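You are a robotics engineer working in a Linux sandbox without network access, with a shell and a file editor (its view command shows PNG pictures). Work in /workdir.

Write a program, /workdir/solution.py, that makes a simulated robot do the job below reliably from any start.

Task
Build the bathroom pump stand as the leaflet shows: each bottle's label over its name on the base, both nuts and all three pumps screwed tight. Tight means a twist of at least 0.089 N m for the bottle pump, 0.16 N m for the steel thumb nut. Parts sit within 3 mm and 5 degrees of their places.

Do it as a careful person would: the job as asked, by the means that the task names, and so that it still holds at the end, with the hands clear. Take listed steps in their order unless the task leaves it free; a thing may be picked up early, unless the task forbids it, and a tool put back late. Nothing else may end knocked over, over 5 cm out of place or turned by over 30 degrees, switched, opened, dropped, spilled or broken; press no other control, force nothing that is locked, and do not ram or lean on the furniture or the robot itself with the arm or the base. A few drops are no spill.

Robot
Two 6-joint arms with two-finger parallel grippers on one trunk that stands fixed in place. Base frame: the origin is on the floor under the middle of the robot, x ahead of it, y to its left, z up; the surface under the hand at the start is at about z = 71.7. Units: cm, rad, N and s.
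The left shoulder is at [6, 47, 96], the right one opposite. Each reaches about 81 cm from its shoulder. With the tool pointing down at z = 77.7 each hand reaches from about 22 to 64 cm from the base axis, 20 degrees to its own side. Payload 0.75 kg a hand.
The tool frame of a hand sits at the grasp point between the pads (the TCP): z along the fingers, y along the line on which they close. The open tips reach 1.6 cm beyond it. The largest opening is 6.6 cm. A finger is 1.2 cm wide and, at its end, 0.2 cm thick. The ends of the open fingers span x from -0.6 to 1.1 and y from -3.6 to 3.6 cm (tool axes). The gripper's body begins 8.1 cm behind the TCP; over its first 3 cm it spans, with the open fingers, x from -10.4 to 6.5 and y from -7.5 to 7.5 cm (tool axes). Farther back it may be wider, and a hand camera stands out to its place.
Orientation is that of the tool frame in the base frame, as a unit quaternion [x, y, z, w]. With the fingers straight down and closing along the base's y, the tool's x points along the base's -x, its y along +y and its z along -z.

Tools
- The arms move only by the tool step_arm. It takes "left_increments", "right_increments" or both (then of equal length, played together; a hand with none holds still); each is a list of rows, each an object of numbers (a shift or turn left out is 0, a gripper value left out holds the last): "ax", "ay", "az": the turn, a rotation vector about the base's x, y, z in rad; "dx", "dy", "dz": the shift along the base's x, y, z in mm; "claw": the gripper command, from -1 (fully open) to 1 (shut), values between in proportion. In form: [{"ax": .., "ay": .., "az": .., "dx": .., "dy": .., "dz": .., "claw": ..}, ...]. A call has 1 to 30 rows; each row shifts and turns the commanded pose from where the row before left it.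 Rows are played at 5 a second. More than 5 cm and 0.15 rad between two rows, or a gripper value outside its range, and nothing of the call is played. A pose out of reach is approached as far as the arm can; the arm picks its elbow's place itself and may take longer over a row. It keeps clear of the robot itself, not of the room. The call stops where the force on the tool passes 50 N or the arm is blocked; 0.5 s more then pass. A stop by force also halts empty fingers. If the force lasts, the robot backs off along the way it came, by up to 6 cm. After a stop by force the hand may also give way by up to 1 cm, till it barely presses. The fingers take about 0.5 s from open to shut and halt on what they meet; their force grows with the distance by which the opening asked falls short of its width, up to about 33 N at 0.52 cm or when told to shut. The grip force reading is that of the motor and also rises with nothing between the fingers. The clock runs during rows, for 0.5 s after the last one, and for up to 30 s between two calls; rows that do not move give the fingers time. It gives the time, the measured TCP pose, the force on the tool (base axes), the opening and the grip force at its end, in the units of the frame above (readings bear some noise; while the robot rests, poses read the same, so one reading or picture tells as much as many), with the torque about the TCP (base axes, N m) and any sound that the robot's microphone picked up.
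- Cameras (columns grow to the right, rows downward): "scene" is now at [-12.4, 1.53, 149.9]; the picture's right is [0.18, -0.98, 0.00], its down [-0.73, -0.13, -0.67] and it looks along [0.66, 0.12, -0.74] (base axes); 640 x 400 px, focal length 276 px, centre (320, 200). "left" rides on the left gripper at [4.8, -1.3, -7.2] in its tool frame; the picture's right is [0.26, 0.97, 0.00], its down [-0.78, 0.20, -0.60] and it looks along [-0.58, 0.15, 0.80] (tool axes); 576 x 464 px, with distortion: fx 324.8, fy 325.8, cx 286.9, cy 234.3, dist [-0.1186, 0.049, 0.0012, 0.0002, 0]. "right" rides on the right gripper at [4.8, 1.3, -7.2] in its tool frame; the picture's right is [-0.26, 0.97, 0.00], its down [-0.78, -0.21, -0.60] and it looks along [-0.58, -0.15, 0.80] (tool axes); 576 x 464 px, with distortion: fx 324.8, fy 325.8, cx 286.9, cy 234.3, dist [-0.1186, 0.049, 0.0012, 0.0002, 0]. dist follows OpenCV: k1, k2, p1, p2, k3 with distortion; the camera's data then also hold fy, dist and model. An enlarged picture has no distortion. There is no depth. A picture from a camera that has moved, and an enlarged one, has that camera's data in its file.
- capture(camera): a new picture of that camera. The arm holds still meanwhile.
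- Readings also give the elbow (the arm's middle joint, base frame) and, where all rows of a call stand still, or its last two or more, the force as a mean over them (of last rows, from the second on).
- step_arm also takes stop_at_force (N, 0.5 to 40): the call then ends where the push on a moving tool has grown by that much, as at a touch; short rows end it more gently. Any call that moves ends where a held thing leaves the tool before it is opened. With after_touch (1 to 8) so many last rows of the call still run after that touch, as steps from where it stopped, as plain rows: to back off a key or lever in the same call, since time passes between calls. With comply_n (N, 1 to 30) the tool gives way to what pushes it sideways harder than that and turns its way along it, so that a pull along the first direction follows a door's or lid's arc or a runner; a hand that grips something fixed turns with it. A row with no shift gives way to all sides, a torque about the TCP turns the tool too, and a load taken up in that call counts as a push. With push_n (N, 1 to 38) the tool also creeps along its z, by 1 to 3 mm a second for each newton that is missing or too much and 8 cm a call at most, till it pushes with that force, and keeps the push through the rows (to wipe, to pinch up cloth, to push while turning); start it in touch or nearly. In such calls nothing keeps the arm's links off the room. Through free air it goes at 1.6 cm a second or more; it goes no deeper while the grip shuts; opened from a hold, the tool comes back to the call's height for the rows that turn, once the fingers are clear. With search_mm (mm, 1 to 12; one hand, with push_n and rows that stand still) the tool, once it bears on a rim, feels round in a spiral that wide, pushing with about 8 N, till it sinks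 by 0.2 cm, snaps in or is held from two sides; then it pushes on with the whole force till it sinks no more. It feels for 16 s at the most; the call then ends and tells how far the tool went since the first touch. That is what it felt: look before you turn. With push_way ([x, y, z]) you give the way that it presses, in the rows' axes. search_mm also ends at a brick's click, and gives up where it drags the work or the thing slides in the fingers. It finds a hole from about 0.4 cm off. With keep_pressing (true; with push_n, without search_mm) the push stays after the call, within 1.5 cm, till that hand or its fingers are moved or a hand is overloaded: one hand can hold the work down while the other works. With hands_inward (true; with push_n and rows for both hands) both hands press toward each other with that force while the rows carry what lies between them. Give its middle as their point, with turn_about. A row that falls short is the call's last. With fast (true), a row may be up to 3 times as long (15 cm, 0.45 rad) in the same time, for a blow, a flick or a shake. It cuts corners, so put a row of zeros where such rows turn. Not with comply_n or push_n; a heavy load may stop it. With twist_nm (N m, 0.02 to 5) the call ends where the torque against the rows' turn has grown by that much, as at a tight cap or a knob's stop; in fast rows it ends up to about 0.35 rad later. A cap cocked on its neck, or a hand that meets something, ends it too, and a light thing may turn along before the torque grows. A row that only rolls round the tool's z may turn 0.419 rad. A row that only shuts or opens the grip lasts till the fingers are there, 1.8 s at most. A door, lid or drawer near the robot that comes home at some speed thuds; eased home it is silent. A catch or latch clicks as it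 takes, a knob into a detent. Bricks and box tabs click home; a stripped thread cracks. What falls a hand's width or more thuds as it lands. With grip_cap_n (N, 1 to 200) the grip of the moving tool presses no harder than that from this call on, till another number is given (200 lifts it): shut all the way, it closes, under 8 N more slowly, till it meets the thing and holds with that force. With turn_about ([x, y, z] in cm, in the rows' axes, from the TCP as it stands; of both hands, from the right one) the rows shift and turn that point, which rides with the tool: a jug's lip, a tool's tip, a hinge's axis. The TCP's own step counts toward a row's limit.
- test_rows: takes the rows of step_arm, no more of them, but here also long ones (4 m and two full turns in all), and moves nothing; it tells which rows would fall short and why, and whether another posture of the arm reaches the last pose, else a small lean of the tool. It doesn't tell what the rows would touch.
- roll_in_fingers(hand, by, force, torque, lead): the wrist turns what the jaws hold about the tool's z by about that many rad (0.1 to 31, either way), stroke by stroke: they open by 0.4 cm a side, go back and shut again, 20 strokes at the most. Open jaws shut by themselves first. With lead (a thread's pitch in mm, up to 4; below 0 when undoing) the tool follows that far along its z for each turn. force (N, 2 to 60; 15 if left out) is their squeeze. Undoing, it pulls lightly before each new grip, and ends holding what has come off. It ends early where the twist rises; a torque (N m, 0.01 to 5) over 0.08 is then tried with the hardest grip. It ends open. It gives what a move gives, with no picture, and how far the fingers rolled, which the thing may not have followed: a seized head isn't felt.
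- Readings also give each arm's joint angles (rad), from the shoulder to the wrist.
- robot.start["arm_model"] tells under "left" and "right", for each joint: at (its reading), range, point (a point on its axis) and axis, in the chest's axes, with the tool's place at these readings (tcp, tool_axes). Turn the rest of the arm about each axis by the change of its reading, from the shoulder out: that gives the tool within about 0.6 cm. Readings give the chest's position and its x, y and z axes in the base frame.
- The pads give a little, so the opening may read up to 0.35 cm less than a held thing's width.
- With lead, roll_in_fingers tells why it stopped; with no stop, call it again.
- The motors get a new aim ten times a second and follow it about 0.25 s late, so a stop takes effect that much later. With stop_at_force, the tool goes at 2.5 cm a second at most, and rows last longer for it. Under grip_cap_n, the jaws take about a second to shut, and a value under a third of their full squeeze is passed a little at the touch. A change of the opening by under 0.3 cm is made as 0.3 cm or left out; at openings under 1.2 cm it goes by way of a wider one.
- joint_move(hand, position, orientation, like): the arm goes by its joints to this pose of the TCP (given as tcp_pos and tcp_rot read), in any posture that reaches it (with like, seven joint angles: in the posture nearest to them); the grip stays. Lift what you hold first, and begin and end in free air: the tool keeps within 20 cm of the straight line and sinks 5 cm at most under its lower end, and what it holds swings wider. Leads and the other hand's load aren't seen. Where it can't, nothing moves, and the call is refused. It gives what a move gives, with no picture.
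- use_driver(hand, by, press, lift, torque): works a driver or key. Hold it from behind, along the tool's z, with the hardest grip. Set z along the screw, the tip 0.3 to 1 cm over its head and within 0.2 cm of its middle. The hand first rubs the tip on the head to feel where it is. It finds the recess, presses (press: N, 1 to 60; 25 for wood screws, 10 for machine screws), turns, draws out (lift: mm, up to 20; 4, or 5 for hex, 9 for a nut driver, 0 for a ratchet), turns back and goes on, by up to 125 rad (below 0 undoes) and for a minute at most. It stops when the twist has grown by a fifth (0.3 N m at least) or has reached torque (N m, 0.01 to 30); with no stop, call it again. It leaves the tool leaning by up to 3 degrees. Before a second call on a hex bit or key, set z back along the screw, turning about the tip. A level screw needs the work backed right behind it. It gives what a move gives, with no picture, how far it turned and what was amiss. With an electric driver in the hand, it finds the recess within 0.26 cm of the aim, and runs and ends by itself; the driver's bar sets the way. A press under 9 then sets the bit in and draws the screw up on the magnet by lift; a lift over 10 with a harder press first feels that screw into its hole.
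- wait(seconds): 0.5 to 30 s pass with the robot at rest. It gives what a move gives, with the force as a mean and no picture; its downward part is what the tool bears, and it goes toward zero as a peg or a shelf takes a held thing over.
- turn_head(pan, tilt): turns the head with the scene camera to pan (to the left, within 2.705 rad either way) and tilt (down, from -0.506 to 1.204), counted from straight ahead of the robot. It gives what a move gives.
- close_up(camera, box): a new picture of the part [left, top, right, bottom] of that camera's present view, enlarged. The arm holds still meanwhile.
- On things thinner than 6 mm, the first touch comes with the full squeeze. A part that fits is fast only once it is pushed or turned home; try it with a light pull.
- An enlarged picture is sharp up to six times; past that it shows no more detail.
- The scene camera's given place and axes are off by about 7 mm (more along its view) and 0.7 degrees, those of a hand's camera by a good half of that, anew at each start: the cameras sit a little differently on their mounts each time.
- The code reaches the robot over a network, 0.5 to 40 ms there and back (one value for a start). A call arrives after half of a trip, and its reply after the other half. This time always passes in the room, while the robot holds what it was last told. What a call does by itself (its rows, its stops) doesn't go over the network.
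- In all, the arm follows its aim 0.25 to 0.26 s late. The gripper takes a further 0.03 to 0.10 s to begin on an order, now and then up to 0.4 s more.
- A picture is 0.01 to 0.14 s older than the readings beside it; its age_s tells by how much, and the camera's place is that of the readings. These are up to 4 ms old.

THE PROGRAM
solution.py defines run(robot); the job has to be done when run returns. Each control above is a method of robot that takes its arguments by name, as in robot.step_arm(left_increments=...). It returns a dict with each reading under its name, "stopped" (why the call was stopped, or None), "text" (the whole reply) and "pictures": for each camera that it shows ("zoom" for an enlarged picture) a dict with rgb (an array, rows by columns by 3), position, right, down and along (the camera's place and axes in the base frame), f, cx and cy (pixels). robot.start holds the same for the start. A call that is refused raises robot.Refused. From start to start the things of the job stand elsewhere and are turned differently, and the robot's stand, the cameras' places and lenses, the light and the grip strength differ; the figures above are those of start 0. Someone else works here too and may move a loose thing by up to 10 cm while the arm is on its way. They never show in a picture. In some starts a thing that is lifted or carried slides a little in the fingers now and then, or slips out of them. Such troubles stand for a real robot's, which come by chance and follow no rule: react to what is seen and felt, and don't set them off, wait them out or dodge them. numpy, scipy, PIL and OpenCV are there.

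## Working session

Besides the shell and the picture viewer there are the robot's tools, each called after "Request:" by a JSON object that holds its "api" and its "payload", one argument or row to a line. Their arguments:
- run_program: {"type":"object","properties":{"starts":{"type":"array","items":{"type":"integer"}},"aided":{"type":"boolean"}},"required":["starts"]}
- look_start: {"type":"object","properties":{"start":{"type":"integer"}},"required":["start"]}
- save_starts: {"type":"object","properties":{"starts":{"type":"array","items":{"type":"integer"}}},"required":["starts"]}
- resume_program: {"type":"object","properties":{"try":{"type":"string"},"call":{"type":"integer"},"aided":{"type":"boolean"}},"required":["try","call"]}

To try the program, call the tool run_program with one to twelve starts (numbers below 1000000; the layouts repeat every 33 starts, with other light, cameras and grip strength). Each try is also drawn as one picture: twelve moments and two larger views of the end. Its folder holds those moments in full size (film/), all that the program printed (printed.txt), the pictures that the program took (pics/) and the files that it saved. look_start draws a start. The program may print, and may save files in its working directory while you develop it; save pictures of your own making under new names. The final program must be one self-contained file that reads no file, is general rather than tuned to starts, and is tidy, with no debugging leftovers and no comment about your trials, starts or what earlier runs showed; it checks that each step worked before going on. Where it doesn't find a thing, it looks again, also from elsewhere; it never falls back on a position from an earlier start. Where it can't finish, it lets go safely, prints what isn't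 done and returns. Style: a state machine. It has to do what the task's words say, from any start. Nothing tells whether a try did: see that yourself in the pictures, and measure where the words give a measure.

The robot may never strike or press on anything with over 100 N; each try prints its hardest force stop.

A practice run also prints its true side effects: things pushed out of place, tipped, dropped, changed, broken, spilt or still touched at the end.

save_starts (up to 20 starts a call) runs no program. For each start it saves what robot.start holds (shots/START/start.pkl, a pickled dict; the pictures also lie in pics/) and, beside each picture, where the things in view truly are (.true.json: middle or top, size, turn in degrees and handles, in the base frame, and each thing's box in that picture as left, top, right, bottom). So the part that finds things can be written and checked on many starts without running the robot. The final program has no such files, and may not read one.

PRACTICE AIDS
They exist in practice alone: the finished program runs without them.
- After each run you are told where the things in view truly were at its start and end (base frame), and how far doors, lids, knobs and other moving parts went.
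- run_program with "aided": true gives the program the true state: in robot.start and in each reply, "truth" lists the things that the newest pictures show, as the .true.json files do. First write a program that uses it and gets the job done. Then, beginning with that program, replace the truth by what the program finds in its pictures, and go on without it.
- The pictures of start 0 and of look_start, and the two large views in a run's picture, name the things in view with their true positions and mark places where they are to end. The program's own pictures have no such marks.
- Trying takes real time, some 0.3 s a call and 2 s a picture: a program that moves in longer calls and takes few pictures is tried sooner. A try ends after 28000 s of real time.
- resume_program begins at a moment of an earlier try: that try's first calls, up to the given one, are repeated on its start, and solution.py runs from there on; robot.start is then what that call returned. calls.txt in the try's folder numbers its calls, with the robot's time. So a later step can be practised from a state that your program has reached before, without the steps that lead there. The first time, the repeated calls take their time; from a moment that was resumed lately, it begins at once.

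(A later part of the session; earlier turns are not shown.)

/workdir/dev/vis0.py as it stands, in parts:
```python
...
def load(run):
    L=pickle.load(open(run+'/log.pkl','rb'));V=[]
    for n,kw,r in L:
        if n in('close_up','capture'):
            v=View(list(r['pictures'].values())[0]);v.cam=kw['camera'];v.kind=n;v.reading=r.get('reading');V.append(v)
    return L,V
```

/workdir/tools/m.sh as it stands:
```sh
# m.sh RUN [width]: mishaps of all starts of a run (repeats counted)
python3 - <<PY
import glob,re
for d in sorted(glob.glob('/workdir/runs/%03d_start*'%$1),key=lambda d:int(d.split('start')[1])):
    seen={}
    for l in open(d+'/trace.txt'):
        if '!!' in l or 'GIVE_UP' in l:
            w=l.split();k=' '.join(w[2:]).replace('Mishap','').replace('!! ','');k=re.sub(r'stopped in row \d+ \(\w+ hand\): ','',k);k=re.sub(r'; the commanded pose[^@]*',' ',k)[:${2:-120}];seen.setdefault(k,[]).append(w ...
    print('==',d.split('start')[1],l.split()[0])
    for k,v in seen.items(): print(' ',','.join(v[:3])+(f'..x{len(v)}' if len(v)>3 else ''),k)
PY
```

Request:
{"api": "run_program", "payload": {
  "starts": [91,93,124,126,103,115,157,159,148,114,94,95],
  "aided": true
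}}

```text
start 91: the program ran to its end; ended at 1387 s after 1292 calls; force stops 0; side effects: none; picture: runs/049_start91/film.png
truly, at the start (base frame, cm): pump stand base middle [37.8, 7.1, 78.0], turned -134.0 degrees; square shampoo bottle middle [59.0, 44.1, 77.8], turned 131.0 degrees; square conditioner bottle middle [51.2, 33.1, 77.8], turned -170.0 degrees; square body wash bottle middle [40.6, 35.9, 77.8], turned -2.0 degrees; collar plate middle [56.9, 8.8, 72.9], turned -89.0 degrees; bottle pump middle [51.4, -7.9, 72.6], turned -92.0 degrees; bottle pump middle [59.0, -41.1, 72.4], turned -20.0 degrees; steel thumb nut middle [33.2, -31.7, 71.8], turned 163.0 degrees; steel thumb nut middle [42.3, -41.3, 71.8], turned -52.0 degrees; wooden pump holder middle [54.3, -25.6, 76.5], turned -91.0 degrees; wooden plate rest middle [56.9, 8.8, 71.9], turned -89.0 degrees
truly, at the end (base frame, cm): pump stand base middle [35.9, 4.7, 78.0], turned -134.0 degrees; square shampoo bottle middle [40.2, 9.2, 78.6], turned -135.0 degrees; square conditioner bottle middle [35.9, 4.7, 78.6], turned -135.0 degrees; square body wash bottle middle [31.7, 0.2, 78.6], turned -135.0 degrees; collar plate middle [36.0, 4.6, 83.4], turned 46.0 degrees; bottle pump middle [35.5, 5.2, 81.3], turned -136.0 degrees; bottle pump middle [31.2, 0.7, 81.3], turned -134.0 degrees; bottle pump middle [39.7, 9.7, 81.3], turned -133.0 degrees; steel thumb nut middle [28.0, -3.6, 84.3], turned 21.0 degrees; steel thumb nut middle [43.9, 13.0, 84.3], turned -161.0 degrees
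calls 1292 clock 1387 cpu 168 mishaps 1 PRINT The pump stand is built.

start 93: the program ran to its end; ended at 1867 s after 1704 calls; force stops 0; side effects: none; picture: runs/049_start93/film.png
truly, at the start (base frame, cm): pump stand base middle [44.9, 6.7, 79.2], turned 126.0 degrees; square shampoo bottle middle [59.1, 30.8, 79.0], turned -23.0 degrees; square conditioner bottle middle [48.5, 45.0, 79.0], turned -94.0 degrees; square body wash bottle middle [31.4, 31.8, 79.0], turned 24.0 degrees; collar plate middle [61.2, 8.4, 74.1], turned -95.0 degrees; bottle pump middle [42.0, -24.2, 73.7], turned -50.0 degrees; bottle pump middle [62.7, -40.0, 74.6], turned -148.0 degrees; bottle pump middle [34.4, -35.8, 74.1], turned -151.0 degrees; steel thumb nut middle [54.1, -9.0, 73.0], turned -27.0 degrees; steel thumb nut middle [39.9, -41.3, 73.0], turned -118.0 degrees; wooden pump holder middle [56.1, -29.8, 77.7], turned -73.0 degrees; wooden plate rest middle [61.2, 8.4, 73.1], turned -95.0 degrees
truly, at the end (base frame, cm): pump stand base middle [41.5, 4.7, 79.2], turned 136.0 degrees; square shampoo bottle middle [46.0, 0.4, 79.8], turned 135.0 degrees; square conditioner bottle middle [41.5, 4.7, 79.8], turned 134.0 degrees; square body wash bottle middle [37.1, 9.1, 79.8], turned 134.0 degrees; collar plate middle [41.5, 4.8, 84.6], turned -44.0 degrees; bottle pump middle [42.0, 5.2, 82.5], turned 135.0 degrees; bottle pump middle [46.5, 0.9, 82.5], turned 136.0 degrees; bottle pump middle [37.6, 9.6, 82.5], turned 136.0 degrees; steel thumb nut middle [33.3, 12.8, 85.5], turned -67.0 degrees; steel thumb nut middle [49.8, -3.3, 85.5], turned 80.0 degrees
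calls 1704 clock 1866 cpu 178 mishaps 5 PRINT The pump stand is built.

start 124: the program ran to its end; ended at 774 s after 588 calls; force stops 0; side effects: none; picture: runs/049_start124/film.png
truly, at the start (base frame, cm): pump stand base middle [37.8, 7.1, 78.0], turned -134.0 degrees; square shampoo bottle middle [59.0, 44.1, 77.8], turned 131.0 degrees; square conditioner bottle middle [51.2, 33.1, 77.8], turned -170.0 degrees; square body wash bottle middle [40.6, 35.9, 77.8], turned -2.0 degrees; collar plate middle [56.9, 8.8, 72.9], turned -89.0 degrees; bottle pump middle [51.3, -8.4, 72.4], turned -93.0 degrees; bottle pump middle [58.3, -40.9, 72.6], turned -20.0 degrees; bottle pump middle [65.4, -29.9, 72.4], turned -23.0 degrees; steel thumb nut middle [33.2, -31.7, 71.8], turned 163.0 degrees; steel thumb nut middle [42.3, -41.3, 71.8], turned -52.0 degrees; wooden pump holder middle [54.3, -25.6, 76.5], turned -91.0 degrees; wooden plate rest middle [56.9, 8.8, 71.9], turned -89.0 degrees; pump stand leaflet middle [72.7, 5.3, 84.4], turned -91.0 degrees
truly, at the end (base frame, cm): pump stand base middle [36.7, 5.8, 78.0], turned -130.0 degrees; square shampoo bottle middle [40.6, 10.6, 78.6], turned -130.0 degrees; square conditioner bottle middle [36.7, 5.9, 78.6], turned -130.0 degrees; square body wash bottle middle [32.7, 1.0, 78.6], turned -130.0 degrees; collar plate middle [36.7, 5.9, 83.4], turned 50.0 degrees; bottle pump middle [51.3, -8.4, 72.4], turned -93.0 degrees; bottle pump middle [58.3, -40.9, 72.6], turned -20.0 degrees; steel thumb nut middle [29.3, -3.0, 84.3], turned 25.0 degrees; steel thumb nut middle [42.3, -41.3, 71.8], turned -52.0 degrees
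calls 588 clock 774 cpu 303 mishaps 0 PRINT Not done: the nut isn't in place; the pump isn't in place; the pump isn't in place; the pump isn't in place

start 126: the program ran to its end; ended at 1796 s after 1665 calls; force stops 0; side effects: none; picture: runs/049_start126/film.png
truly, at the start (base frame, cm): pump stand base middle [44.9, 6.7, 79.2], turned 126.0 degrees; square shampoo bottle middle [59.1, 30.8, 79.0], turned -23.0 degrees; square conditioner bottle middle [48.5, 45.0, 79.0], turned -94.0 degrees; square body wash bottle middle [31.4, 31.8, 79.0], turned 24.0 degrees; collar plate middle [61.2, 8.4, 74.1], turned -95.0 degrees; bottle pump middle [42.4, -24.7, 73.5], turned -50.0 degrees; bottle pump middle [62.7, -40.0, 74.6], turned -148.0 degrees; bottle pump middle [34.7, -35.5, 73.9], turned -152.0 degrees; steel thumb nut middle [54.1, -9.0, 73.0], turned -27.0 degrees; steel thumb nut middle [39.8, -41.2, 73.0], turned -118.0 degrees; wooden pump holder middle [56.1, -29.8, 77.7], turned -73.0 degrees; wooden plate rest middle [61.2, 8.4, 73.1], turned -95.0 degrees
truly, at the end (base frame, cm): pump stand base middle [41.3, 5.4, 79.2], turned 136.0 degrees; square shampoo bottle middle [45.8, 1.1, 79.8], turned 135.0 degrees; square conditioner bottle middle [41.4, 5.4, 79.8], turned 136.0 degrees; square body wash bottle middle [36.8, 9.7, 79.8], turned 135.0 degrees; collar plate middle [41.3, 5.5, 84.6], turned -44.0 degrees; bottle pump middle [41.8, 5.9, 82.5], turned 137.0 degrees; bottle pump middle [46.3, 1.6, 82.5], turned 136.0 degrees; bottle pump middle [37.3, 10.2, 82.5], turned 137.0 degrees; steel thumb nut middle [33.0, 13.3, 85.5], turned -65.0 degrees; steel thumb nut middle [49.7, -2.5, 85.5], turned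 122.0 degrees
calls 1665 clock 1796 cpu 154 mishaps 2 PRINT The pump stand is built.

start 103: the program ran to its end; ended at 1192 s after 1138 calls; force stops 0; side effects: none; picture: runs/049_start103/film.png
truly, at the start (base frame, cm): pump stand base middle [33.7, 8.1, 78.5], turned 72.0 degrees; square shampoo bottle middle [43.3, 28.5, 78.2], turned 125.0 degrees; square conditioner bottle middle [51.3, 39.1, 78.2], turned 150.0 degrees; square body wash bottle middle [33.6, 37.1, 78.2], turned -92.0 degrees; collar plate middle [53.9, 9.9, 73.4], turned -76.0 degrees; bottle pump middle [39.4, 4.7, 72.8], turned 136.0 degrees; bottle pump middle [56.9, -6.8, 73.1], turned 74.0 degrees; bottle pump middle [38.1, -3.0, 73.6], turned 24.0 degrees; steel thumb nut middle [51.6, -44.0, 72.2], turned 97.0 degrees; steel thumb nut middle [51.0, -7.1, 72.2], turned 141.0 degrees; wooden plate rest middle [53.9, 9.9, 72.3], turned -76.0 degrees; wooden pump holder middle [61.0, -21.3, 76.9], turned -76.0 degrees
truly, at the end (base frame, cm): pump stand base middle [32.2, 6.4, 78.5], turned 67.0 degrees; square shampoo bottle middle [29.8, 0.7, 79.0], turned 66.0 degrees; square conditioner bottle middle [32.2, 6.4, 79.0], turned 66.0 degrees; square body wash bottle middle [34.7, 12.1, 79.0], turned 65.0 degrees; collar plate middle [32.2, 6.3, 83.8], turned 67.0 degrees; bottle pump middle [32.8, 6.1, 81.8], turned 67.0 degrees; bottle pump middle [35.3, 11.8, 81.8], turned 65.0 degrees; bottle pump middle [30.4, 0.4, 81.8], turned 67.0 degrees; steel thumb nut middle [27.7, -4.2, 84.8], turned 152.0 degrees; steel thumb nut middle [36.7, 16.9, 84.8], turned -172.0 degrees
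calls 1138 clock 1192 cpu 102 mishaps 0 PRINT The pump stand is built.

start 115: the program ran to its end; ended at 1264 s after 1188 calls; force stops 0; side effects: none; picture: runs/049_start115/film.png
truly, at the start (base frame, cm): pump stand base middle [25.7, 12.7, 79.2], turned -114.0 degrees; square shampoo bottle middle [23.1, 62.2, 79.0], turned -80.0 degrees; square conditioner bottle middle [34.5, 36.1, 79.0], turned -70.0 degrees; square body wash bottle middle [47.1, 57.3, 79.0], turned -17.0 degrees; collar plate middle [49.7, 18.0, 74.1], turned -81.0 degrees; bottle pump middle [34.3, -23.0, 73.8], turned 52.0 degrees; bottle pump middle [60.1, -14.2, 73.8], turned -153.0 degrees; bottle pump middle [35.1, -11.8, 73.8], turned 179.0 degrees; steel thumb nut middle [61.2, -21.7, 73.0], turned -140.0 degrees; steel thumb nut middle [36.2, -39.8, 73.0], turned -71.0 degrees; wooden plate rest middle [49.7, 18.0, 73.1], turned -81.0 degrees; wooden pump holder middle [52.0, -17.2, 77.7], turned -78.0 degrees; pump stand leaflet middle [69.9, 18.7, 85.6], turned -82.0 degrees
truly, at the end (base frame, cm): pump stand base middle [25.9, 14.9, 79.2], turned -115.0 degrees; square shampoo bottle middle [28.5, 20.6, 79.8], turned -116.0 degrees; square conditioner bottle middle [25.9, 14.9, 79.8], turned -116.0 degrees; square body wash bottle middle [23.3, 9.3, 79.8], turned -116.0 degrees; collar plate middle [25.9, 14.8, 84.6], turned -115.0 degrees; bottle pump middle [22.7, 9.6, 82.5], turned -115.0 degrees; bottle pump middle [27.8, 20.8, 82.5], turned -113.0 degrees; bottle pump middle [25.2, 15.2, 82.5], turned -114.0 degrees; steel thumb nut middle [30.7, 25.4, 85.5], turned 100.0 degrees; steel thumb nut middle [21.1, 4.5, 85.5],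 turned 149.0 degrees
calls 1188 clock 1264 cpu 152 mishaps 0 PRINT The pump stand is built.

start 157: the program ran to its end; ended at 1416 s after 1312 calls; force stops 0; side effects: none; picture: runs/049_start157/film.png
truly, at the start (base frame, cm): pump stand base middle [37.8, 7.1, 78.0], turned -134.0 degrees; square shampoo bottle middle [59.0, 44.1, 77.8], turned 131.0 degrees; square conditioner bottle middle [51.2, 33.1, 77.8], turned -170.0 degrees; square body wash bottle middle [40.6, 35.9, 77.8], turned -2.0 degrees; collar plate middle [56.9, 8.8, 72.9], turned -89.0 degrees; bottle pump middle [51.4, -7.9, 72.6], turned -92.0 degrees; bottle pump middle [58.4, -40.9, 72.6], turned -20.0 degrees; steel thumb nut middle [33.2, -31.7, 71.8], turned 163.0 degrees; steel thumb nut middle [42.3, -41.3, 71.8], turned -52.0 degrees; wooden plate rest middle [56.9, 8.8, 71.9], turned -89.0 degrees; wooden pump holder middle [54.3, -25.6, 76.5], turned -91.0 degrees; pump stand leaflet middle [72.7, 5.3, 84.4], turned -91.0 degrees
truly, at the end (base frame, cm): pump stand base middle [35.4, 4.3, 78.0], turned -135.0 degrees; square shampoo bottle middle [39.8, 8.7, 78.6], turned -136.0 degrees; square conditioner bottle middle [35.4, 4.3, 78.6], turned -136.0 degrees; square body wash bottle middle [31.0, -0.1, 78.6], turned -136.0 degrees; collar plate middle [35.4, 4.4, 83.4], turned 45.0 degrees; bottle pump middle [34.9, 4.8, 81.3], turned -134.0 degrees; bottle pump middle [30.5, 0.4, 81.3], turned -135.0 degrees; bottle pump middle [39.3, 9.2, 81.3], turned -133.0 degrees; steel thumb nut middle [27.3, -3.8, 84.3], turned 7.0 degrees; steel thumb nut middle [43.5, 12.5, 84.3], turned -147.0 degrees
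calls 1312 clock 1416 cpu 166 mishaps 1 PRINT The pump stand is built.

start 159: the program ran to its end; ended at 1679 s after 1619 calls; force stops 0; side effects: none; picture: runs/049_start159/film.png
truly, at the start (base frame, cm): pump stand base middle [44.9, 6.7, 79.2], turned 126.0 degrees; square shampoo bottle middle [59.1, 30.8, 79.0], turned -23.0 degrees; square conditioner bottle middle [48.5, 45.0, 79.0], turned -94.0 degrees; square body wash bottle middle [31.4, 31.8, 79.0], turned 24.0 degrees; collar plate middle [61.2, 8.4, 74.1], turned -95.0 degrees; bottle pump middle [42.0, -24.2, 73.7], turned -50.0 degrees; bottle pump middle [62.7, -40.0, 74.6], turned -148.0 degrees; bottle pump middle [34.2, -35.8, 74.1], turned -151.0 degrees; steel thumb nut middle [54.1, -9.0, 73.0], turned -27.0 degrees; steel thumb nut middle [39.8, -41.2, 73.0], turned -118.0 degrees; wooden pump holder middle [56.1, -29.8, 77.7], turned -73.0 degrees; wooden plate rest middle [61.2, 8.4, 73.1], turned -95.0 degrees
truly, at the end (base frame, cm): pump stand base middle [41.7, 5.5, 79.2], turned 133.0 degrees; square shampoo bottle middle [46.0, 0.9, 79.8], turned 132.0 degrees; square conditioner bottle middle [41.7, 5.5, 79.8], turned 132.0 degrees; square body wash bottle middle [37.5, 10.0, 79.8], turned 132.0 degrees; collar plate middle [41.7, 5.6, 84.6], turned -47.0 degrees; bottle pump middle [42.3, 5.9, 82.5], turned 132.0 degrees; bottle pump middle [38.0, 10.5, 82.5], turned 134.0 degrees; bottle pump middle [46.6, 1.2, 82.5], turned 111.0 degrees; steel thumb nut middle [33.9, 13.9, 85.5], turned -24.0 degrees; steel thumb nut middle [49.6, -2.9, 85.5], turned 51.0 degrees
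calls 1619 clock 1679 cpu 156 mishaps 2 PRINT The pump stand is built.

start 148: the program ran to its end; ended at 1277 s after 1243 calls; force stops 0; side effects: none; picture: runs/049_start148/film.png
truly, at the start (base frame, cm): pump stand base middle [25.8, 12.6, 79.2], turned -114.0 degrees; square shampoo bottle middle [23.1, 62.2, 79.0], turned -80.0 degrees; square conditioner bottle middle [34.5, 36.1, 79.0], turned -70.0 degrees; square body wash bottle middle [47.1, 57.3, 79.0], turned -17.0 degrees; collar plate middle [49.7, 18.0, 74.1], turned -81.0 degrees; bottle pump middle [34.3, -23.0, 73.8], turned 52.0 degrees; bottle pump middle [60.1, -14.2, 73.8], turned -153.0 degrees; bottle pump middle [35.1, -11.9, 73.8], turned 179.0 degrees; steel thumb nut middle [36.2, -39.8, 73.0], turned -71.0 degrees; wooden plate rest middle [49.7, 18.0, 73.1], turned -81.0 degrees; pump stand leaflet middle [69.9, 18.7, 85.6], turned -82.0 degrees; wooden pump holder middle [52.0, -17.2, 77.7], turned -78.0 degrees
truly, at the end (base frame, cm): pump stand base middle [26.0, 15.4, 79.2], turned -117.0 degrees; square shampoo bottle middle [28.8, 21.0, 79.8], turned -119.0 degrees; square conditioner bottle middle [26.1, 15.4, 79.8], turned -118.0 degrees; square body wash bottle middle [23.2, 9.9, 79.8], turned -118.0 degrees; collar plate middle [26.0, 15.3, 84.6], turned -117.0 degrees; bottle pump middle [22.6, 10.2, 82.5], turned -116.0 degrees; bottle pump middle [28.2, 21.3, 82.5], turned -118.0 degrees; bottle pump middle [25.4, 15.7, 82.5], turned -116.0 degrees; steel thumb nut middle [31.3, 25.7, 85.5], turned 111.0 degrees; steel thumb nut middle [20.8, 5.2, 85.5], turned 163.0 degrees
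calls 1243 clock 1276 cpu 150 mishaps 4 PRINT The pump stand is built.

start 114: the program ran to its end; ended at 1269 s after 1203 calls; force stops 0; side effects: pumps plate is still touched; picture: runs/049_start114/film.png
truly, at the start (base frame, cm): pump stand base middle [25.4, 18.8, 78.1], turned 128.0 degrees; square shampoo bottle middle [34.6, 64.2, 77.9], turned -173.0 degrees; square conditioner bottle middle [35.4, 50.6, 73.5], turned -23.0 degrees; square body wash bottle middle [44.1, 33.7, 75.1], turned -39.0 degrees; collar plate middle [40.8, 29.7, 73.0], turned -59.0 degrees; bottle pump middle [45.0, -13.3, 73.5], turned 169.0 degrees; bottle pump middle [41.9, -27.3, 72.6], turned 119.0 degrees; bottle pump middle [55.3, -24.9, 72.6], turned -45.0 degrees; steel thumb nut middle [46.8, 11.3, 71.9], turned 114.0 degrees; steel thumb nut middle [58.7, 12.5, 71.9], turned -106.0 degrees; wooden plate rest middle [40.5, 29.8, 72.0], turned -58.0 degrees; pump stand leaflet middle [62.2, 33.1, 84.4], turned -59.0 degrees; wooden pump holder middle [49.0, -12.1, 76.6], turned -78.0 degrees
truly, at the end (base frame, cm): pump stand base middle [25.9, 17.0, 78.1], turned 129.0 degrees; square shampoo bottle middle [29.7, 12.1, 78.7], turned 127.0 degrees; square conditioner bottle middle [25.9, 17.0, 78.7], turned 127.0 degrees; square body wash bottle middle [22.0, 21.8, 78.7], turned 127.0 degrees; collar plate middle [25.9, 16.9, 83.5], turned -51.0 degrees; bottle pump middle [26.4, 17.4, 81.4], turned 129.0 degrees; bottle pump middle [22.5, 22.2, 81.4], turned 128.0 degrees; bottle pump middle [30.3, 12.5, 81.4], turned 128.0 degrees; steel thumb nut middle [33.0, 8.0, 84.4], turned -108.0 degrees; steel thumb nut middle [18.7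, 25.9, 84.5], turned 25.0 degrees
calls 1203 clock 1269 cpu 163 mishaps 1 PRINT The pump stand is built.

start 94: the program ran to its end; ended at 1258 s after 1149 calls; force stops 0; side effects: none; picture: runs/049_start94/film.png
truly, at the start (base frame, cm): pump stand base middle [35.0, 12.5, 78.8], turned 82.0 degrees; square shampoo bottle middle [66.2, 32.9, 78.6], turned -9.0 degrees; square conditioner bottle middle [48.5, 34.0, 78.6], turned -180.0 degrees; square body wash bottle middle [31.1, 49.3, 78.6], turned -154.0 degrees; collar plate middle [48.7, 13.6, 73.7], turned -82.0 degrees; bottle pump middle [58.0, -34.5, 74.2], turned -149.0 degrees; bottle pump middle [44.5, -15.1, 73.4], turned -65.0 degrees; bottle pump middle [35.7, -28.9, 74.1], turned -136.0 degrees; steel thumb nut middle [34.8, -28.1, 72.6], turned -4.0 degrees; steel thumb nut middle [37.1, -43.1, 72.6], turned 134.0 degrees; wooden pump holder middle [53.0, -27.5, 77.3], turned -79.0 degrees; wooden plate rest middle [48.7, 13.6, 72.7], turned -82.0 degrees; pump stand leaflet middle [70.4, 5.0, 85.1], turned -90.0 degrees
truly, at the end (base frame, cm): pump stand base middle [34.6, 12.6, 78.8], turned 81.0 degrees; square shampoo bottle middle [33.7, 6.4, 79.4], turned 80.0 degrees; square conditioner bottle middle [34.6, 12.6, 79.4], turned 80.0 degrees; square body wash bottle middle [35.6, 18.7, 79.4], turned 80.0 degrees; collar plate middle [34.7, 12.6, 84.2], turned -99.0 degrees; bottle pump middle [36.3, 18.6, 82.1], turned 81.0 degrees; bottle pump middle [34.4, 6.3, 82.1], turned 81.0 degrees; bottle pump middle [35.3, 12.5, 82.1], turned 81.0 degrees; steel thumb nut middle [36.4, 23.9, 85.1], turned 62.0 degrees; steel thumb nut middle [32.9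, 1.2, 85.1], turned -164.0 degrees
calls 1149 clock 1257 cpu 176 mishaps 0 PRINT The pump stand is built.

start 95: the program ran to its end; ended at 690 s after 649 calls; force stops 0; side effects: none; picture: runs/049_start95/film.png
truly, at the start (base frame, cm): pump stand base middle [33.2, -4.6, 78.9], turned 82.0 degrees; square shampoo bottle middle [43.5, 25.9, 78.7], turned -145.0 degrees; square conditioner bottle middle [29.1, 26.5, 78.7], turned -26.0 degrees; square body wash bottle middle [58.6, 22.5, 78.7], turned 103.0 degrees; collar plate middle [47.3, 1.8, 73.8], turned -82.0 degrees; bottle pump middle [51.1, -48.4, 73.5], turned 107.0 degrees; bottle pump middle [56.0, -19.4, 73.5], turned -108.0 degrees; bottle pump middle [26.3, -32.6, 73.5], turned 98.0 degrees; steel thumb nut middle [30.1, -38.0, 72.7], turned 66.0 degrees; steel thumb nut middle [70.9, -32.4, 72.7], turned 174.0 degrees; wooden plate rest middle [47.3, 1.8, 72.8], turned -82.0 degrees; wooden pump holder middle [54.8, -32.2, 77.4], turned -87.0 degrees; pump stand leaflet middle [75.9, 1.0, 85.2], turned -82.0 degrees
truly, at the end (base frame, cm): pump stand base middle [33.2, -4.6, 78.9], turned 82.0 degrees; square shampoo bottle middle [32.3, -10.8, 79.5], turned 82.0 degrees; square conditioner bottle middle [33.2, -4.7, 79.5], turned 82.0 degrees; square body wash bottle middle [34.1, 1.5, 79.5], turned 82.0 degrees; collar plate middle [33.2, -4.7, 84.3], turned -98.0 degrees; bottle pump middle [51.1, -48.4, 73.5], turned 107.0 degrees; bottle pump middle [56.0, -19.4, 73.5], turned -108.0 degrees; bottle pump middle [26.3, -32.6, 73.5], turned 98.0 degrees; steel thumb nut middle [31.5, -16.0, 85.2], turned -134.0 degrees
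calls 649 clock 690 cpu 86 mishaps 4 PRINT Not done: the nut isn't in place; the pump isn't in place; the pump isn't in place; the pump isn't in place
```

```bash
cd /workdir && sh tools/m.sh 49; for s in 124 114 93 148; do echo "== $s"; grep -n "SHOVE" -A14 runs/049_start$s/trace.txt | cut -c1-210 | head -34; done; cat /tmp/dr.txt /tmp/dm1.txt | grep -v "ok  moves"
```

```text
== 91 1292
  332 GRASP nut1 ("the nut isn't where it was") @ grasp
== 93 1704
  76 EXAMINE pump2 ("the pump isn't where it was thought") @ examine
  448 TURN nut1 ("the fingers didn't close on the nut") @ turn
  546 TURN nut1 ("the hand can't turn that far") @ twist<_screw<turn
  571 GRIP nut1 ("the fingers don't get to their place") @ reach<grip
  1548 GRIP pump2 ("the fingers don't get to their place") @ reach<grip
== 94 1149
== 95 649
  442 GRASP holder ("the holder isn't where it was") @ grasp
  498 GRASP nut1 ("the fingers didn't close on the nut") @ _take_hold<grasp
  527,583 EXAMINE nut1 ("the nut isn't where it was thought") @ examine
  625 GIVE_UP -
== 103 1138
== 114 1203
  880 GRASP pump0 ("the pump isn't where it was") @ grasp
== 115 1188
== 124 588
  587 GIVE_UP -
== 126 1665
  1429 GRIP pump2 ("the fingers don't get to their place") @ reach<grip
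  1448 TURN pump2 ("the fingers didn't close on the pump") @ turn
== 148 1243
  486,495,504 CARRY nut1 ('the nut sits oddly in the fingers') @ see_load<_replan<carry
  542 GRASP nut1 ("the nut isn't where it was") @ grasp
== 157 1312
  1271 CARRY holder ('the held thing left the tool @ play<follow<glide<_travel<travel<carry
== 159 1619
  927 GRASP pump1 ("the pump isn't where it was") @ grasp
  1051 TURN pump1 ('the pump has left its thread') @ turn
== 124
280:  98    187 SHOVE -
281- 103    195   fit<fitted>  q0.93 n331 d[0.01 0.01 -0.00|-0.0 0.0 0.0] 
282- 103    195   fit<see_stand>  q0.89 n307 d[0.05 0.16 0.04|0.0 -0.1 0.0] 
283- 103    195  see_stand (37.97,7.32,71.18 y-133.8 t0.0) ERR[0.17 0.22 0.08] y-134 t0 drift[0.04 0.14 0.  ] -0.00 
284- 105    198  steer 1 steps, miss d[0.03 -0.00 0.10|-0.4 1.0 0.4] 
285- 106    199  steer 0 steps, miss d[0.03 0.03 0.08|-0.1 0.0 -0.0] 
286- 107    200  set_opening left 0.0 -> 1.16 grip32.7 
287- 112    210 REVIEW -
288- 118    210  find leaflet(73,4) holder(54,-26) base(38,6) body(41,36) conditioner(51,33) shampoo(59,44) plate(57,9) nut0(42,-41) nut1(33,-32) pump0(49,-8) pump1(64,-32) pump2(57,-43) 
289- 118    210  find leaflet(73,4) holder(54,-26) base(38,6) body(41,36) conditioner(51,33) shampoo(59,44) plate(57,9) nut0(42,-41) nut1(33,-32) pump0(49,-8) pump1(64,-32) pump2(57,-43) 
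290- 118    210 CHOOSE -
291- 118    210 EXAMINE plate
292- 122    218   fit<_locate> PLATE q0.82 n363 d[-0.02 -0.01 -0.12|0.0 -0.3 -0.0] 
293- 122    218  find leaflet(73,4) holder(54,-26) base(38,6) body(41,36) conditioner(51,33) shampoo(59,44) plate(57,9) nut0(42,-41) nut1(33,-32) pump0(49,-8) pump1(64,-32) pump2(57,-43) 
294- 122    218  find leaflet(73,4) holder(54,-26) base(38,6) body(41,36) conditioner(51,33) shampoo(59,44) plate(57,9) nut0(42,-41) nut1(33,-32) pump0(49,-8) pump1(64,-32) pump2(57,-43) 
--
297: 122    218 SHOVE -
298- 126    222   fit<fitted>  q0.95 n334 d[0.00 0.00 -0.00|-0.0 0.0 0.0] 
299- 126    222   fit<see_stand>  q0.89 n313 d[-0.03 0.01 0.02|0.0 -0.1 0.0] 
300- 126    222  see_stand (37.74,6.59,71.18 y-134.0 t0.0) ERR[0.14 0.29 0.08] y-134 t0 drift[0.01 0.14 0.01] 0.00 
301- 127    224  steer 0 steps, miss d[0.09 -0.05 0.04|-0.1 0.1 -0.3] 
302- 128    226  steer 0 steps, miss d[0.03 0.04 0.04|-0.0 0.0 0.2] 
303- 129    227  set_opening left 0.0 -> 1.16 grip33.2 
304- 134    236 REVIEW -
305- 140    236  find leaflet(73,4) holder(54,-26) base(38,6) body(41,36) conditioner(51,33) shampoo(59,44) plate(57,9) nut0(42,-41) nut1(33,-32) pump0(49,-8) pump1(64,-32) pump2(57,-43) 
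306- 140    236  find leaflet(73,4) holder(54,-26) base(38,6) body(41,36) conditioner(51,33) shampoo(59,44) plate(57,9) nut0(42,-41) nut1(33,-32) pump0(49,-8) pump1(64,-32) pump2(57,-43) 
307- 140    236 CHOOSE -
308- 140    236 EXAMINE plate
309- 144    244   fit<_locate> PLATE q0.84 n360 d[0.01 0.02 -0.06|-0.1 -0.1 0.1] 
310- 144    244  find leaflet(73,4) holder(54,-26) base(38,6) body(41,36) conditioner(51,33) shampoo(59,44) plate(57,9) nut0(42,-41) nut1(33,-32) pump0(49,-8) pump1(64,-32) pump2(57,-43) 
311- 144    244  find leaflet(73,4) holder(54,-26) base(38,6) body(41,36) conditioner(51,33) shampoo(59,44) plate(57,9) nut0(42,-41) nut1(33,-32) pump0(49,-8) pump1(64,-32) pump2(57,-43) 
--
314: 144    244 SHOVE -
315- 148    248   fit<fitted>  q0.95 n336 d[0.01 0.00 -0.00|-0.0 0.0 0.1] 
== 114
278:  95    168 SHOVE -
279- 100    177   fit<fitted>  q0.81 n325 d[-0.02 0.01 0.00|-0.0 -0.0 0.0] 
280- 100    177   fit<see_stand>  q0.87 n135 d[-0.09 0.11 0.03|0.0 0.0 0.0] 
281- 100    177  see_stand (25.84,18.61,71.34 y127.9 t0.0) ERR[ 0.44 -0.19  0.14] y128 t0 drift[-0.07  0.1  -0.  ] 0.01 
282- 101    178  steer 0 steps, miss d[0.08 0.09 0.14|0.2 0.1 0.3] 
283- 103    181  steer 1 steps, miss d[0.06 -0.08 0.03|-0.2 0.2 0.1] 
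284- 104    182  set_opening left 0.0 -> 1.15 grip32.9 
285- 109    191 REVIEW -
286- 117    191  find leaflet(63,32) holder(49,-13) base(26,18) body(41,28) conditioner(34,44) shampoo(35,64) plate(41,29) nut0(59,12) nut1(47,11) pump0(45,-27) pump1(47,-11) pump2(53,-27) 
287- 117    191  find leaflet(63,32) holder(49,-13) base(26,18) body(41,28) conditioner(34,44) shampoo(35,64) plate(41,29) nut0(59,12) nut1(47,11) pump0(45,-27) pump1(47,-11) pump2(53,-27) 
288- 117    191 CHOOSE -
289: 117    191 SHOVE -
290- 121    197   fit<fitted>  q0.82 n326 d[-0.02 0.02 0.00|-0.0 -0.0 0.1] 
291- 121    197   fit<see_stand>  q0.88 n139 d[-0.02 0.01 0.04|0.1 0.0 0.0] 
292- 121    197  see_stand (26.23,17.64,71.35 y129.7 t0.0) ERR[ 0.43 -0.26  0.15] y130 t0 drift[-0.07  0.1   0.  ] 0.01 
293- 122    198  steer 0 steps, miss d[0.07 0.07 0.04|0.3 0.2 -0.1] 
294- 127    204  steer 4 steps, miss d[-0.04 -0.04 0.05|-0.2 0.3 0.2] 
295- 128    204  set_opening left 0.0 -> 1.15 grip33.0 
296- 133    214 REVIEW -
297- 141    214  find leaflet(63,32) holder(49,-13) base(27,17) body(41,28) conditioner(34,44) shampoo(35,64) plate(41,29) nut0(59,12) nut1(47,11) pump0(45,-27) pump1(47,-11) pump2(53,-27) 
298- 141    214  find leaflet(63,32) holder(49,-13) base(27,17) body(41,28) conditioner(34,44) shampoo(35,64) plate(41,29) nut0(59,12) nut1(47,11) pump0(45,-27) pump1(47,-11) pump2(53,-27) 
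299- 141    214 CHOOSE -
300: 141    214 SHOVE -
301- 145    220   fit<fitted>  q0.82 n333 d[-0.01 0.02 0.00|-0.0 -0.0 0.0] 
302- 145    220   fit<see_stand>  q0.89 n141 d[-0.04 0.02 0.04|0.0 0.0 0.1] 
303- 145    220  see_stand (26.69,16.85,71.35 y130.8 t0.0) ERR[ 0.49 -0.25  0.15] y131 t0 drift[-0.08  0.1   0.  ] 0.02 
304- 146    222  steer 0 steps, miss d[0.06 0.06 0.06|0.3 0.3 0.1] 
305- 151    227  steer 4 steps, miss d[-0.13 0.12 -0.17|0.2 0.6 -0.0] 
306- 152    228  set_opening left 0.0 -> 1.15 grip33.2 
307- 157    237 REVIEW -
308- 165    237  find leaflet(63,32) holder(49,-13) base(27,16) body(41,28) conditioner(34,44) shampoo(35,64) plate(41,29) nut0(59,12) nut1(47,11) pump0(45,-27) pump1(47,-11) pump2(53,-27) 
309- 165    237  find leaflet(63,32) holder(49,-13) base(27,16) body(41,28) conditioner(34,44) shampoo(35,64) plate(41,29) nut0(59,12) nut1(47,11) pump0(45,-27) pump1(47,-11) pump2(53,-27) 
310- 165    237 CHOOSE -
311- 165    237  route body l w4.6 t13 o2.0 c0.2 @41,28 -> l w4.6 t0 o2.0 c0.2 @34,26 
== 93
309: 116    205 SHOVE -
310- 121    214   fit<fitted>  q0.93 n396 d[0.02 -0.00 -0.00|0.0 0.0 -0.0] 
311- 121    214   fit<see_stand>  q0.81 n267 d[0.03 -0.11 0.03|-0.0 0.0 -0.0] 
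312- 121    214  see_stand (45.31,5.89,72.40 y125.3 t0.0) ERR[ 0.41 -0.81  0.1 ] y126 t0 drift[ 0.03 -0.1   0.01] -0.02 
313- 123    216  steer 1 steps, miss d[0.10 -0.08 -0.00|-0.6 0.5 0.3] 
314- 125    219  steer 1 steps, miss d[0.05 -0.05 0.09|-0.1 -0.0 -0.1] 
315- 126    220  set_opening left 0.0 -> 1.15 grip33.1 
316- 131    231 REVIEW -
317- 137    231  find leaflet(78,14) holder(56,-31) base(43,5) body(32,31) conditioner(49,44) shampoo(60,30) plate(62,7) nut0(54,-10) nut1(40,-42) pump0(40,-26) pump1(35,-39) pump2(62,-38) 
318- 137    231  find leaflet(78,14) holder(56,-31) base(43,5) body(32,31) conditioner(49,44) shampoo(60,30) plate(62,7) nut0(54,-10) nut1(40,-42) pump0(40,-26) pump1(35,-39) pump2(62,-38) 
319- 137    231 CHOOSE -
320- 137    231 EXAMINE nut0
321- 141    241   fit<_locate> NUT q0.96 n134 d[0.00 0.01 -0.06|-0.0 0.0 -0.0] 
322- 141    241   fit<_locate> NUT q0.57 n159 d[0.00 0.00 0.45|-0.1 0.1 -0.0] 
323- 141    241  find leaflet(78,14) holder(56,-31) base(43,5) body(32,31) conditioner(49,44) shampoo(60,30) plate(62,7) nut0(54,-10) nut1(40,-42) pump0(40,-26) pump1(35,-39) pump2(62,-38) 
--
333: 146    250 SHOVE -
334- 150    254   fit<fitted>  q0.93 n396 d[0.02 0.01 -0.00|0.0 0.0 -0.0] 
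335- 150    254   fit<see_stand>  q0.82 n422 d[0.02 0.05 0.03|-0.0 0.0 0.1] 
336- 150    254  see_stand (42.93,4.99,72.40 y135.5 t0.0) ERR[ 0.43 -0.81  0.1 ] y136 t0 drift[ 0.04 -0.08  0.01] 0.00 
337- 151    256  steer 0 steps, miss d[-0.06 -0.03 -0.08|0.2 0.0 0.2] 
338- 153    258  steer 1 steps, miss d[-0.07 0.01 -0.05|0.3 0.0 -0.1] 
339- 154    259  set_opening left 0.0 -> 1.16 grip33.1 
340- 159    268 REVIEW -
341- 165    268  find leaflet(78,14) holder(56,-31) base(42,5) body(32,31) conditioner(49,44) shampoo(60,30) plate(62,7) nut0(54,-10) nut1(40,-42) pump0(40,-26) pump1(35,-39) pump2(62,-38) 
342- 165    268  find leaflet(78,14) holder(56,-31) base(42,5) body(32,31) conditioner(49,44) shampoo(60,30) plate(62,7) nut0(54,-10) nut1(40,-42) pump0(40,-26) pump1(35,-39) pump2(62,-38) 
343- 165    268 CHOOSE -
344- 165    268 EXAMINE nut0
345- 169    277   fit<_locate> NUT q0.96 n134 d[0.01 -0.01 -0.04|-0.1 0.0 -0.0] 
346- 169    277   fit<_locate> NUT q0.57 n159 d[0.00 0.00 0.45|-0.1 0.1 -0.0] 
347- 169    277  find leaflet(78,14) holder(56,-31) base(42,5) body(32,31) conditioner(49,44) shampoo(60,30) plate(62,7) nut0(54,-10) nut1(40,-42) pump0(40,-26) pump1(35,-39) pump2(62,-38) 
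--
357: 174    287 SHOVE -
358- 178    291   fit<fitted>  q0.95 n396 d[0.01 0.00 -0.00|0.0 0.0 -0.0] 
== 148
281:  95    165 SHOVE -
282- 100    174   fit<fitted>  q0.84 n312 d[0.01 0.00 0.00|0.0 -0.0 0.0] 
283- 100    174   fit<see_stand>  q0.87 n204 d[-0.05 0.13 0.06|0.1 0.0 0.1] 
284- 100    174  see_stand (26.34,12.50,72.33 y-114.8 t0.0) ERR[ 0.54 -0.1   0.03] y-114 t0 drift[-0.02  0.1   0.01] 0.03 
285- 101    176  steer 0 steps, miss d[0.05 -0.09 0.20|-0.1 -0.2 0.2] 
286- 105    180  steer 3 steps, miss d[-0.01 -0.06 0.08|0.3 0.0 -0.4] 
287- 106    181  set_opening left 0.0 -> 1.17 grip33.1 
288- 111    191 REVIEW -
289- 119    191  find leaflet(70,18) holder(52,-18) base(27,15) body(48,57) conditioner(35,36) shampoo(24,62) plate(50,17) nut0(36,-40) nut1(61,-22) pump0(36,-25) pump1(36,-10) pump2(60,-12) 
290- 119    191  find leaflet(70,18) holder(52,-18) base(27,15) body(48,57) conditioner(35,36) shampoo(24,62) plate(50,17) nut0(36,-41) nut1(61,-22) pump0(36,-25) pump1(36,-10) pump2(60,-12) 
291- 119    191 CHOOSE -
292- 119    191 EXAMINE nut0
293- 123    197   fit<_locate> NUT q0.95 n134 d[-0.32 0.48 -0.03|0.1 -0.0 -0.0] 
294- 123    197   fit<_locate> NUT q0.57 n159 d[-0.00 0.00 0.47|0.0 0.0 0.0] 
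295- 123    197  find leaflet(70,18) holder(52,-18) base(27,15) body(48,57) conditioner(35,36) shampoo(24,62) plate(50,17) nut0(36,-40) nut1(61,-22) pump0(36,-25) pump1(36,-10) pump2(60,-12) 
4 ok shove(-1,6,7d 1.8>-0.2 r at [30. -3.])  moves 1111121210 12s
8 ok plate-end  moves 1111111220 16s
16 ok shove(2,3,0d 2.6>-0.4 l at [21.  2.])  moves 1111121122 25s
21 ok plate-end  moves 1111112220 20s
25 ok missing shove(-1,-3,-7d 2.2>-0.4 l at [30. -1.])  moves 111111112 6s
27 ok shove(-7,-4,-14d 3.2>-0.3 l at [39. 15.]) plate-end  moves 1111111122 12s
405 ok plate-end  moves 1111113222 130s
406 ok shove(-1,8,-7d 1.1>-0.4 l at [41. 18.])  moves 1111211210 11s
407 ok plate-end  moves 1111112222 22s
409 ok shove(-6,-5,0d 3.2>-0.3 l at [36. 11.]) plate-end  moves 1111112112 50s
410 ok plate-end  moves 1111111210 16s
422 NOSTROKE pump1 plate-end B(45.85,4.53,72.45 y113.9 t0.0) moves 1111111200 11s
424 ok shove(-6,2,0d 2.1>-0.3 r at [ 46. -10.])  moves 1111112122 24s
425 ok shove(-6,1,29d 2.8>1.1 r at [27. -0.]) shove(1,4,14d 1.1>-1.0 l at [26. -1.])  moves 1111122210 21s
430 ok shove(0,2,0d 1.3>-0.3 r at [ 42. -15.])  moves 1111111222 29s
431 ok plate-end  moves 1111121220 19s
434 ok plate-end  moves 2121111210 22s
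436 ok shove(-5,-4,-14d 2.4>-0.5 l at [37. 16.])  moves 1111111210 19s
438 ok shove(-5,-1,-14d 2.3>-0.3 l at [37. 19.]) plate-end  moves 1111111220 34s
441 ok shove(1,2,-7d 1.9>-0.4 l at [24.  2.])  moves 1221112120 21s
444 ok shove(1,-1,7d 1.2>-0.3 r at [25. -4.])  moves 1111111220 20s
445 ok shove(-3,4,-7d 1.3>-0.3 l at [33. 19.])  moves 1111212220 35s
450 STUCK nut1(55.51,-25.03,71.91 y4.7 t0.1) m0 ({'p:leaflet': 14, 'p:holder': 56, 'f:leaflet': 5}, (-0.0, 'f', 'leaflet')) B(34.29,13.42,72.01 y-88.3 t0.0) moves 1111100010 13s
451 ok shove(-1,-3,0d 2.5>-0.5 l at [39. 19.])  moves 1111111222 21s
455 ok plate-end  moves 1111212112 11s
457 ok shove(-1,-2,0d 1.8>-0.4 r at [28. -2.]) plate-end  moves 1111111220 23s
459 ok shove(-1,2,-7d 1.1>-0.0 l at [41. 18.])  moves 1111212110 13s
460 STUCK nut1(22.87,3.08,71.17 y-9.6 t0.1) m0 ({'p:plate': 24, 'p:nut': 5, 'p:deck': 114, 'p:shampoo bottle': 21, 'p:base': 14, 'p:conditioner bottle': 1}, (-0.54, 'p', 'plate')) B(29.83,15.72,71.23 y89.5 t0.0) moves 1121100000 10s
```

```bash
cd /workdir && cat dev/rp.py | head -60; sed -n 107,112p runs/049_start124/calls.txt | cut -c1-200; python3 - <<'EOF'
import pickle,numpy as np
np.set_printoptions(precision=2,suppress=True)
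L=pickle.load(open('/workdir/runs/049_start124/log.pkl','rb'))
print(type(L),len(L));e=L[108];print([type(x) for x in e] if not isinstance(e,dict) else e.keys())
EOF
```

```text
# offline replay helpers: job,name=at('028_start0',call); play(job,name,nstates)
exec(open('/workdir/dev/lib.py').read())
exec(compile(open('/workdir/dev/trace.py').read(),'/workdir/dev/trace.py','exec'))
_ECHO[0]=True
def rundir(r): return glob.glob(f'/workdir/runs/{r}')[0] if '_start' in r else '/workdir/runs/%03d_start%s'%(int(r.split('.')[0]),r.split('.')[1])
def picture(run,n,name):
    return cv2.imread(f'{run}/pics/{n:03d}_{name}.png')[...,::-1].copy()
class Diverged(BaseException): pass
class Replay:
    class Refused(Exception): pass
    def __init__(s,run,n):
        s.run=run;s.start,L=pickle.load(open(run+'/log.pkl','rb'));s.all=L;s.L=[x for x in L if x[0]>n or (x[0]==n and isinstance(x[3],str))]
        s.picno={};k=0
        for x in L:
            if not isinstance(x[3],str) and x[3]['pictures']: k+=1;s.picno[x[0]]=k
    def reply(s,n):
        r=dict(next(x[3] for x in s.all if x[0]==n and not isinstance(x[3],str)));r['pictures']={k:dict(p,rgb=picture(s.run,PICNO(s,n),k)) for k,p in r['pictures'].items()};return r
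    def __getattr__(s,name):
        def f(**kw):
            if not s.L or s.L[0][1]!=name: raise Diverged(name)
            n,_,k,r=s.L.pop(0)
            if isinstance(r,str): raise s.Refused(r)
            return s.reply(n)
        return f
def PICNO(s,n): return sorted({int(os.path.basename(f).split('_')[0]) for f in glob.glob(s.run+'/pics/*.png')}|{0})[s.picno[n]]
def at(run,call):
    run=rundir(run);S=pickle.load(open(run+'/snaps.pkl','rb'))
    n,name,b=[x for x in S if x[0]<=call][-1] if isinstance(call,int) else [x for x in S if x[0]<=call[0] and x[1]==call[1]][-1]
    rec=_REC[0]=_Rec(Replay(run,n),n);job=_JOB[0]=_load(b,rec);return job,name
def play(job,name,count=1):
    try:
        for _ in range(count):
            try: name=getattr(job,name.lower())().name
            except Mishap: name='RECOVER'
    except Diverged as e: print('diverged',e)
    return name
FITS=[]
_hook(Fit,'__init__',lambda r,m,f,shape,guess,views,spread,reach=.5,others=(),*a,**k: FITS.append((f,shape,guess,views,others)))
def showfit(k,s=1,g=.7):
    f,shape,guess,views,others=FITS[k];ims=[]
    for v in views:
        im=gam(cv2.resize(np.clip(v.rgb[...,::-1],0,255).astype(np.uint8),None,fx=s,fy=s,interpolation=cv2.INTER_CUBIC),g);draw(v,shape,guess,im,s,(255,255,0),others);ims.append(draw(v,shape,f.pose,im,s,(255,0,255),others))
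    return ims
def quiet(): _ECHO[0]=False;_G['_dump']=lambda j:0
Thing.caught=False;Thing.unexplored=1.0
def why(job,t,v=0):
    P,W=job.planner,job.world;G=grasps_of(t.kind.name);hands=list(itertools.product(P.arms,G));c=P.strains([t.pose],G,.8)[0];names={id(x.solid):x.name for x in W.things};names[id(W.deck)]='deck';names[id(W.rest)]='rest';C=collections.Counter();best=(-9,)
    for k in np.flatnonzero(np.isfinite(c)):
        A,g=hands[k];T=t.pose@g.tool;q=A.inverse(T);op=g.width+.8;fl=min(W.table,t.solid.low[2])
        r=min([(p.gap(o,2)-m,n,names[id(o)]) for p,m,n in zip(A.parts(q,op),(0,.6,.8),'fpa') for o in W.solids()]+[(p.low[2]-m-fl,n,'table') for p,m,n in zip(A.parts(q,op),(0,.6,.8),'fpa')])
        if r[0]<TIGHT: k=r[1]+':'+r[2];best=max(best,(round(float(r[0]),2),)+r[1:])
        elif not P.way_out(A,T,op,W.solids(),fl): k='empty'
        elif not P.visit(A,t,g,t.pose): k='loaded'
        else: k='ok'
        C[k]+=1
        if v: print(A.side,g.width,g.tool[:3,3],T[:3,2],T[:3,0],k,round(r[0],2))
    return dict(C),best
107 200.0 s step_arm
108 202.8 s step_arm
109 203.5 s step_arm
110 204.4 s step_arm
111 206.2 s step_arm
112 210.3 s step_arm
<class 'tuple'> 2Traceback (most recent call last):
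  File "<stdin>", line 4, in <module>
IndexError: tuple index out of range
```

```bash
cd /workdir && cat > /tmp/s1.py <<'EOF'
import pickle,numpy as np
from scipy.spatial.transform import Rotation as R
np.set_printoptions(precision=2,suppress=True,linewidth=200)
for run,cs in (('124',(107,129)),('114',(104,)),('93',(126,154)),('148',(106,)),('91',())):
  S,L=pickle.load(open(f'/workdir/runs/049_start{run}/log.pkl','rb'))
  D={x[0]:x for x in L if not isinstance(x[3],str)}
  for c in cs:
    for n in range(c,c+4):
        _,name,kw,r=D[n];side='left' if 'left_increments' in kw else 'right';rows=kw[side+'_increments']
        tot=np.array([sum(x.get(k,0) for x in rows) for k in ('dx','dy','dz','ax','ay','az')])*(.1,.1,.1,1,1,1)
        print(run,n,len(rows),tot,np.array(r[side+'_tcp_pos']),np.array(r[side+'_wrist_force']),np.array(r[side+'_wrist_torque']),r[side+'_gripper_width'])
EOF
python3 /tmp/s1.py
```

```text
124 107 1 [0. 0. 0. 0. 0. 0.] [30.24 -1.   82.95] [0.4 0.8 2.2] [-0.16  0.08  0.03] 1.16
124 108 11 [-1.92 -2.51  0.45 -0.02 -0.01 -0.13] [30.22 -2.   83.03] [-5.8 23.3  4. ] [-0.35  0.08  0.34] 1.16
124 109 1 [ 2.25  1.26  0.67  0.01 -0.01  0.05] [30.23 -2.02 83.04] [ 2.6 -3.5 -1. ] [-0.17  0.03 -0.1 ] 1.16
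124 110 1 [0. 0. 0. 0. 0. 0.] [30.29 -2.15 83.05] [ 5.7 -8.8 -0.3] [ 0.1   0.07 -0.04] 3.36
124 129 1 [0. 0. 0. 0. 0. 0.] [29.99 -1.68 82.92] [ 1.3 -3.   3.6] [-0.1   0.13 -0.07] 1.16
124 130 9 [-1.89 -1.5   0.41 -0.02 -0.01 -0.13] [29.95 -1.7  82.9 ] [-4.8 21.8  2. ] [-0.24  0.1   0.44] 1.16
124 131 1 [ 2.21  1.22  0.59  0.   -0.01  0.06] [29.96 -1.72 82.91] [  7.  -12.    3.2] [ 0.25  0.32 -0.05] 1.16
124 132 1 [0. 0. 0. 0. 0. 0.] [29.99 -1.68 82.91] [-2.   4.1 -1.4] [-0.12  0.01 -0.06] 3.36
114 104 1 [0. 0. 0. 0. 0. 0.] [33.08 10.06 83.17] [ 4.3 -5.5  0.8] [ 0.2   0.03 -0.1 ] 1.15
114 105 8 [ 2.1  -0.89 -0.32  0.    0.   -0.13] [33.82  9.1  83.11] [-15.4  14.8   4.8] [-0.06 -0.21  0.19] 1.15
114 106 1 [-1.34 -0.06  0.32  0.01  0.01 -0.01] [33.81  9.14 83.11] [ 2.2 -3.   1.8] [ 0.09 -0.19 -0.08] 1.15
114 107 1 [0. 0. 0. 0. 0. 0.] [33.84  9.1  83.11] [ 0.2 -0.6  0. ] [ 0.11  0.   -0.02] 3.37
93 126 1 [0. 0. 0. 0. 0. 0.] [38.72 16.43 84.32] [-1.5  1.7  3. ] [ 0.01  0.02 -0.11] 1.15
93 127 19 [-4.65 -2.78  0.85 -0.01 -0.01 -0.26] [34.79 14.28 84.32] [10.9 -8.1 -3.9] [0.   0.23 0.21] 1.16
93 128 1 [ 0.76  0.49 -0.36  0.01 -0.    0.03] [34.79 14.26 84.33] [ 0.4 -0.3 -2.9] [-0.08  0.05 -0.07] 1.16
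93 129 1 [0. 0. 0. 0. 0. 0.] [34.79 14.26 84.33] [-0.2 -0.6 -1.1] [-0.11 -0.04  0.02] 3.36
93 154 1 [0. 0. 0. 0. 0. 0.] [34.77 14.29 84.16] [-0.7  0.   2.5] [0.19 0.02 0.15] 1.16
93 155 7 [-1.68 -0.62  0.76 -0.01  0.   -0.39] [33.95 14.17 84.15] [11.1 -7.7 -3.8] [0.   0.21 0.29] 1.16
93 156 1 [ 0.96  0.46 -0.3   0.   -0.    0.03] [33.95 14.14 84.16] [ 3.  -4.  -1.3] [0.23 0.03 0.21] 1.16
93 157 1 [0. 0. 0. 0. 0. 0.] [33.97 14.08 84.16] [ 2.9 -3.9 -0.7] [0.15 0.03 0.04] 3.36
148 106 1 [0. 0. 0. 0. 0. 0.] [22.09  2.67 84.01] [-3.4  8.6  2.4] [-0.02 -0.11 -0.01] 1.17
148 107 13 [ 2.21  3.08  0.77 -0.01 -0.   -0.  ] [22.88  5.07 83.99] [  1.3 -16.5  -4.7] [0.17 0.07 0.17] 1.17
148 108 1 [-1.29 -0.7  -0.38 -0.    0.01 -0.01] [22.88  5.09 84.  ] [ 1.4 -0.5  1. ] [0.05 0.01 0.09] 1.17
148 109 1 [0. 0. 0. 0. 0. 0.] [22.88  5.09 84.  ] [-0.3 -1.1 -1. ] [-0.04 -0.04  0.  ] 3.35
```

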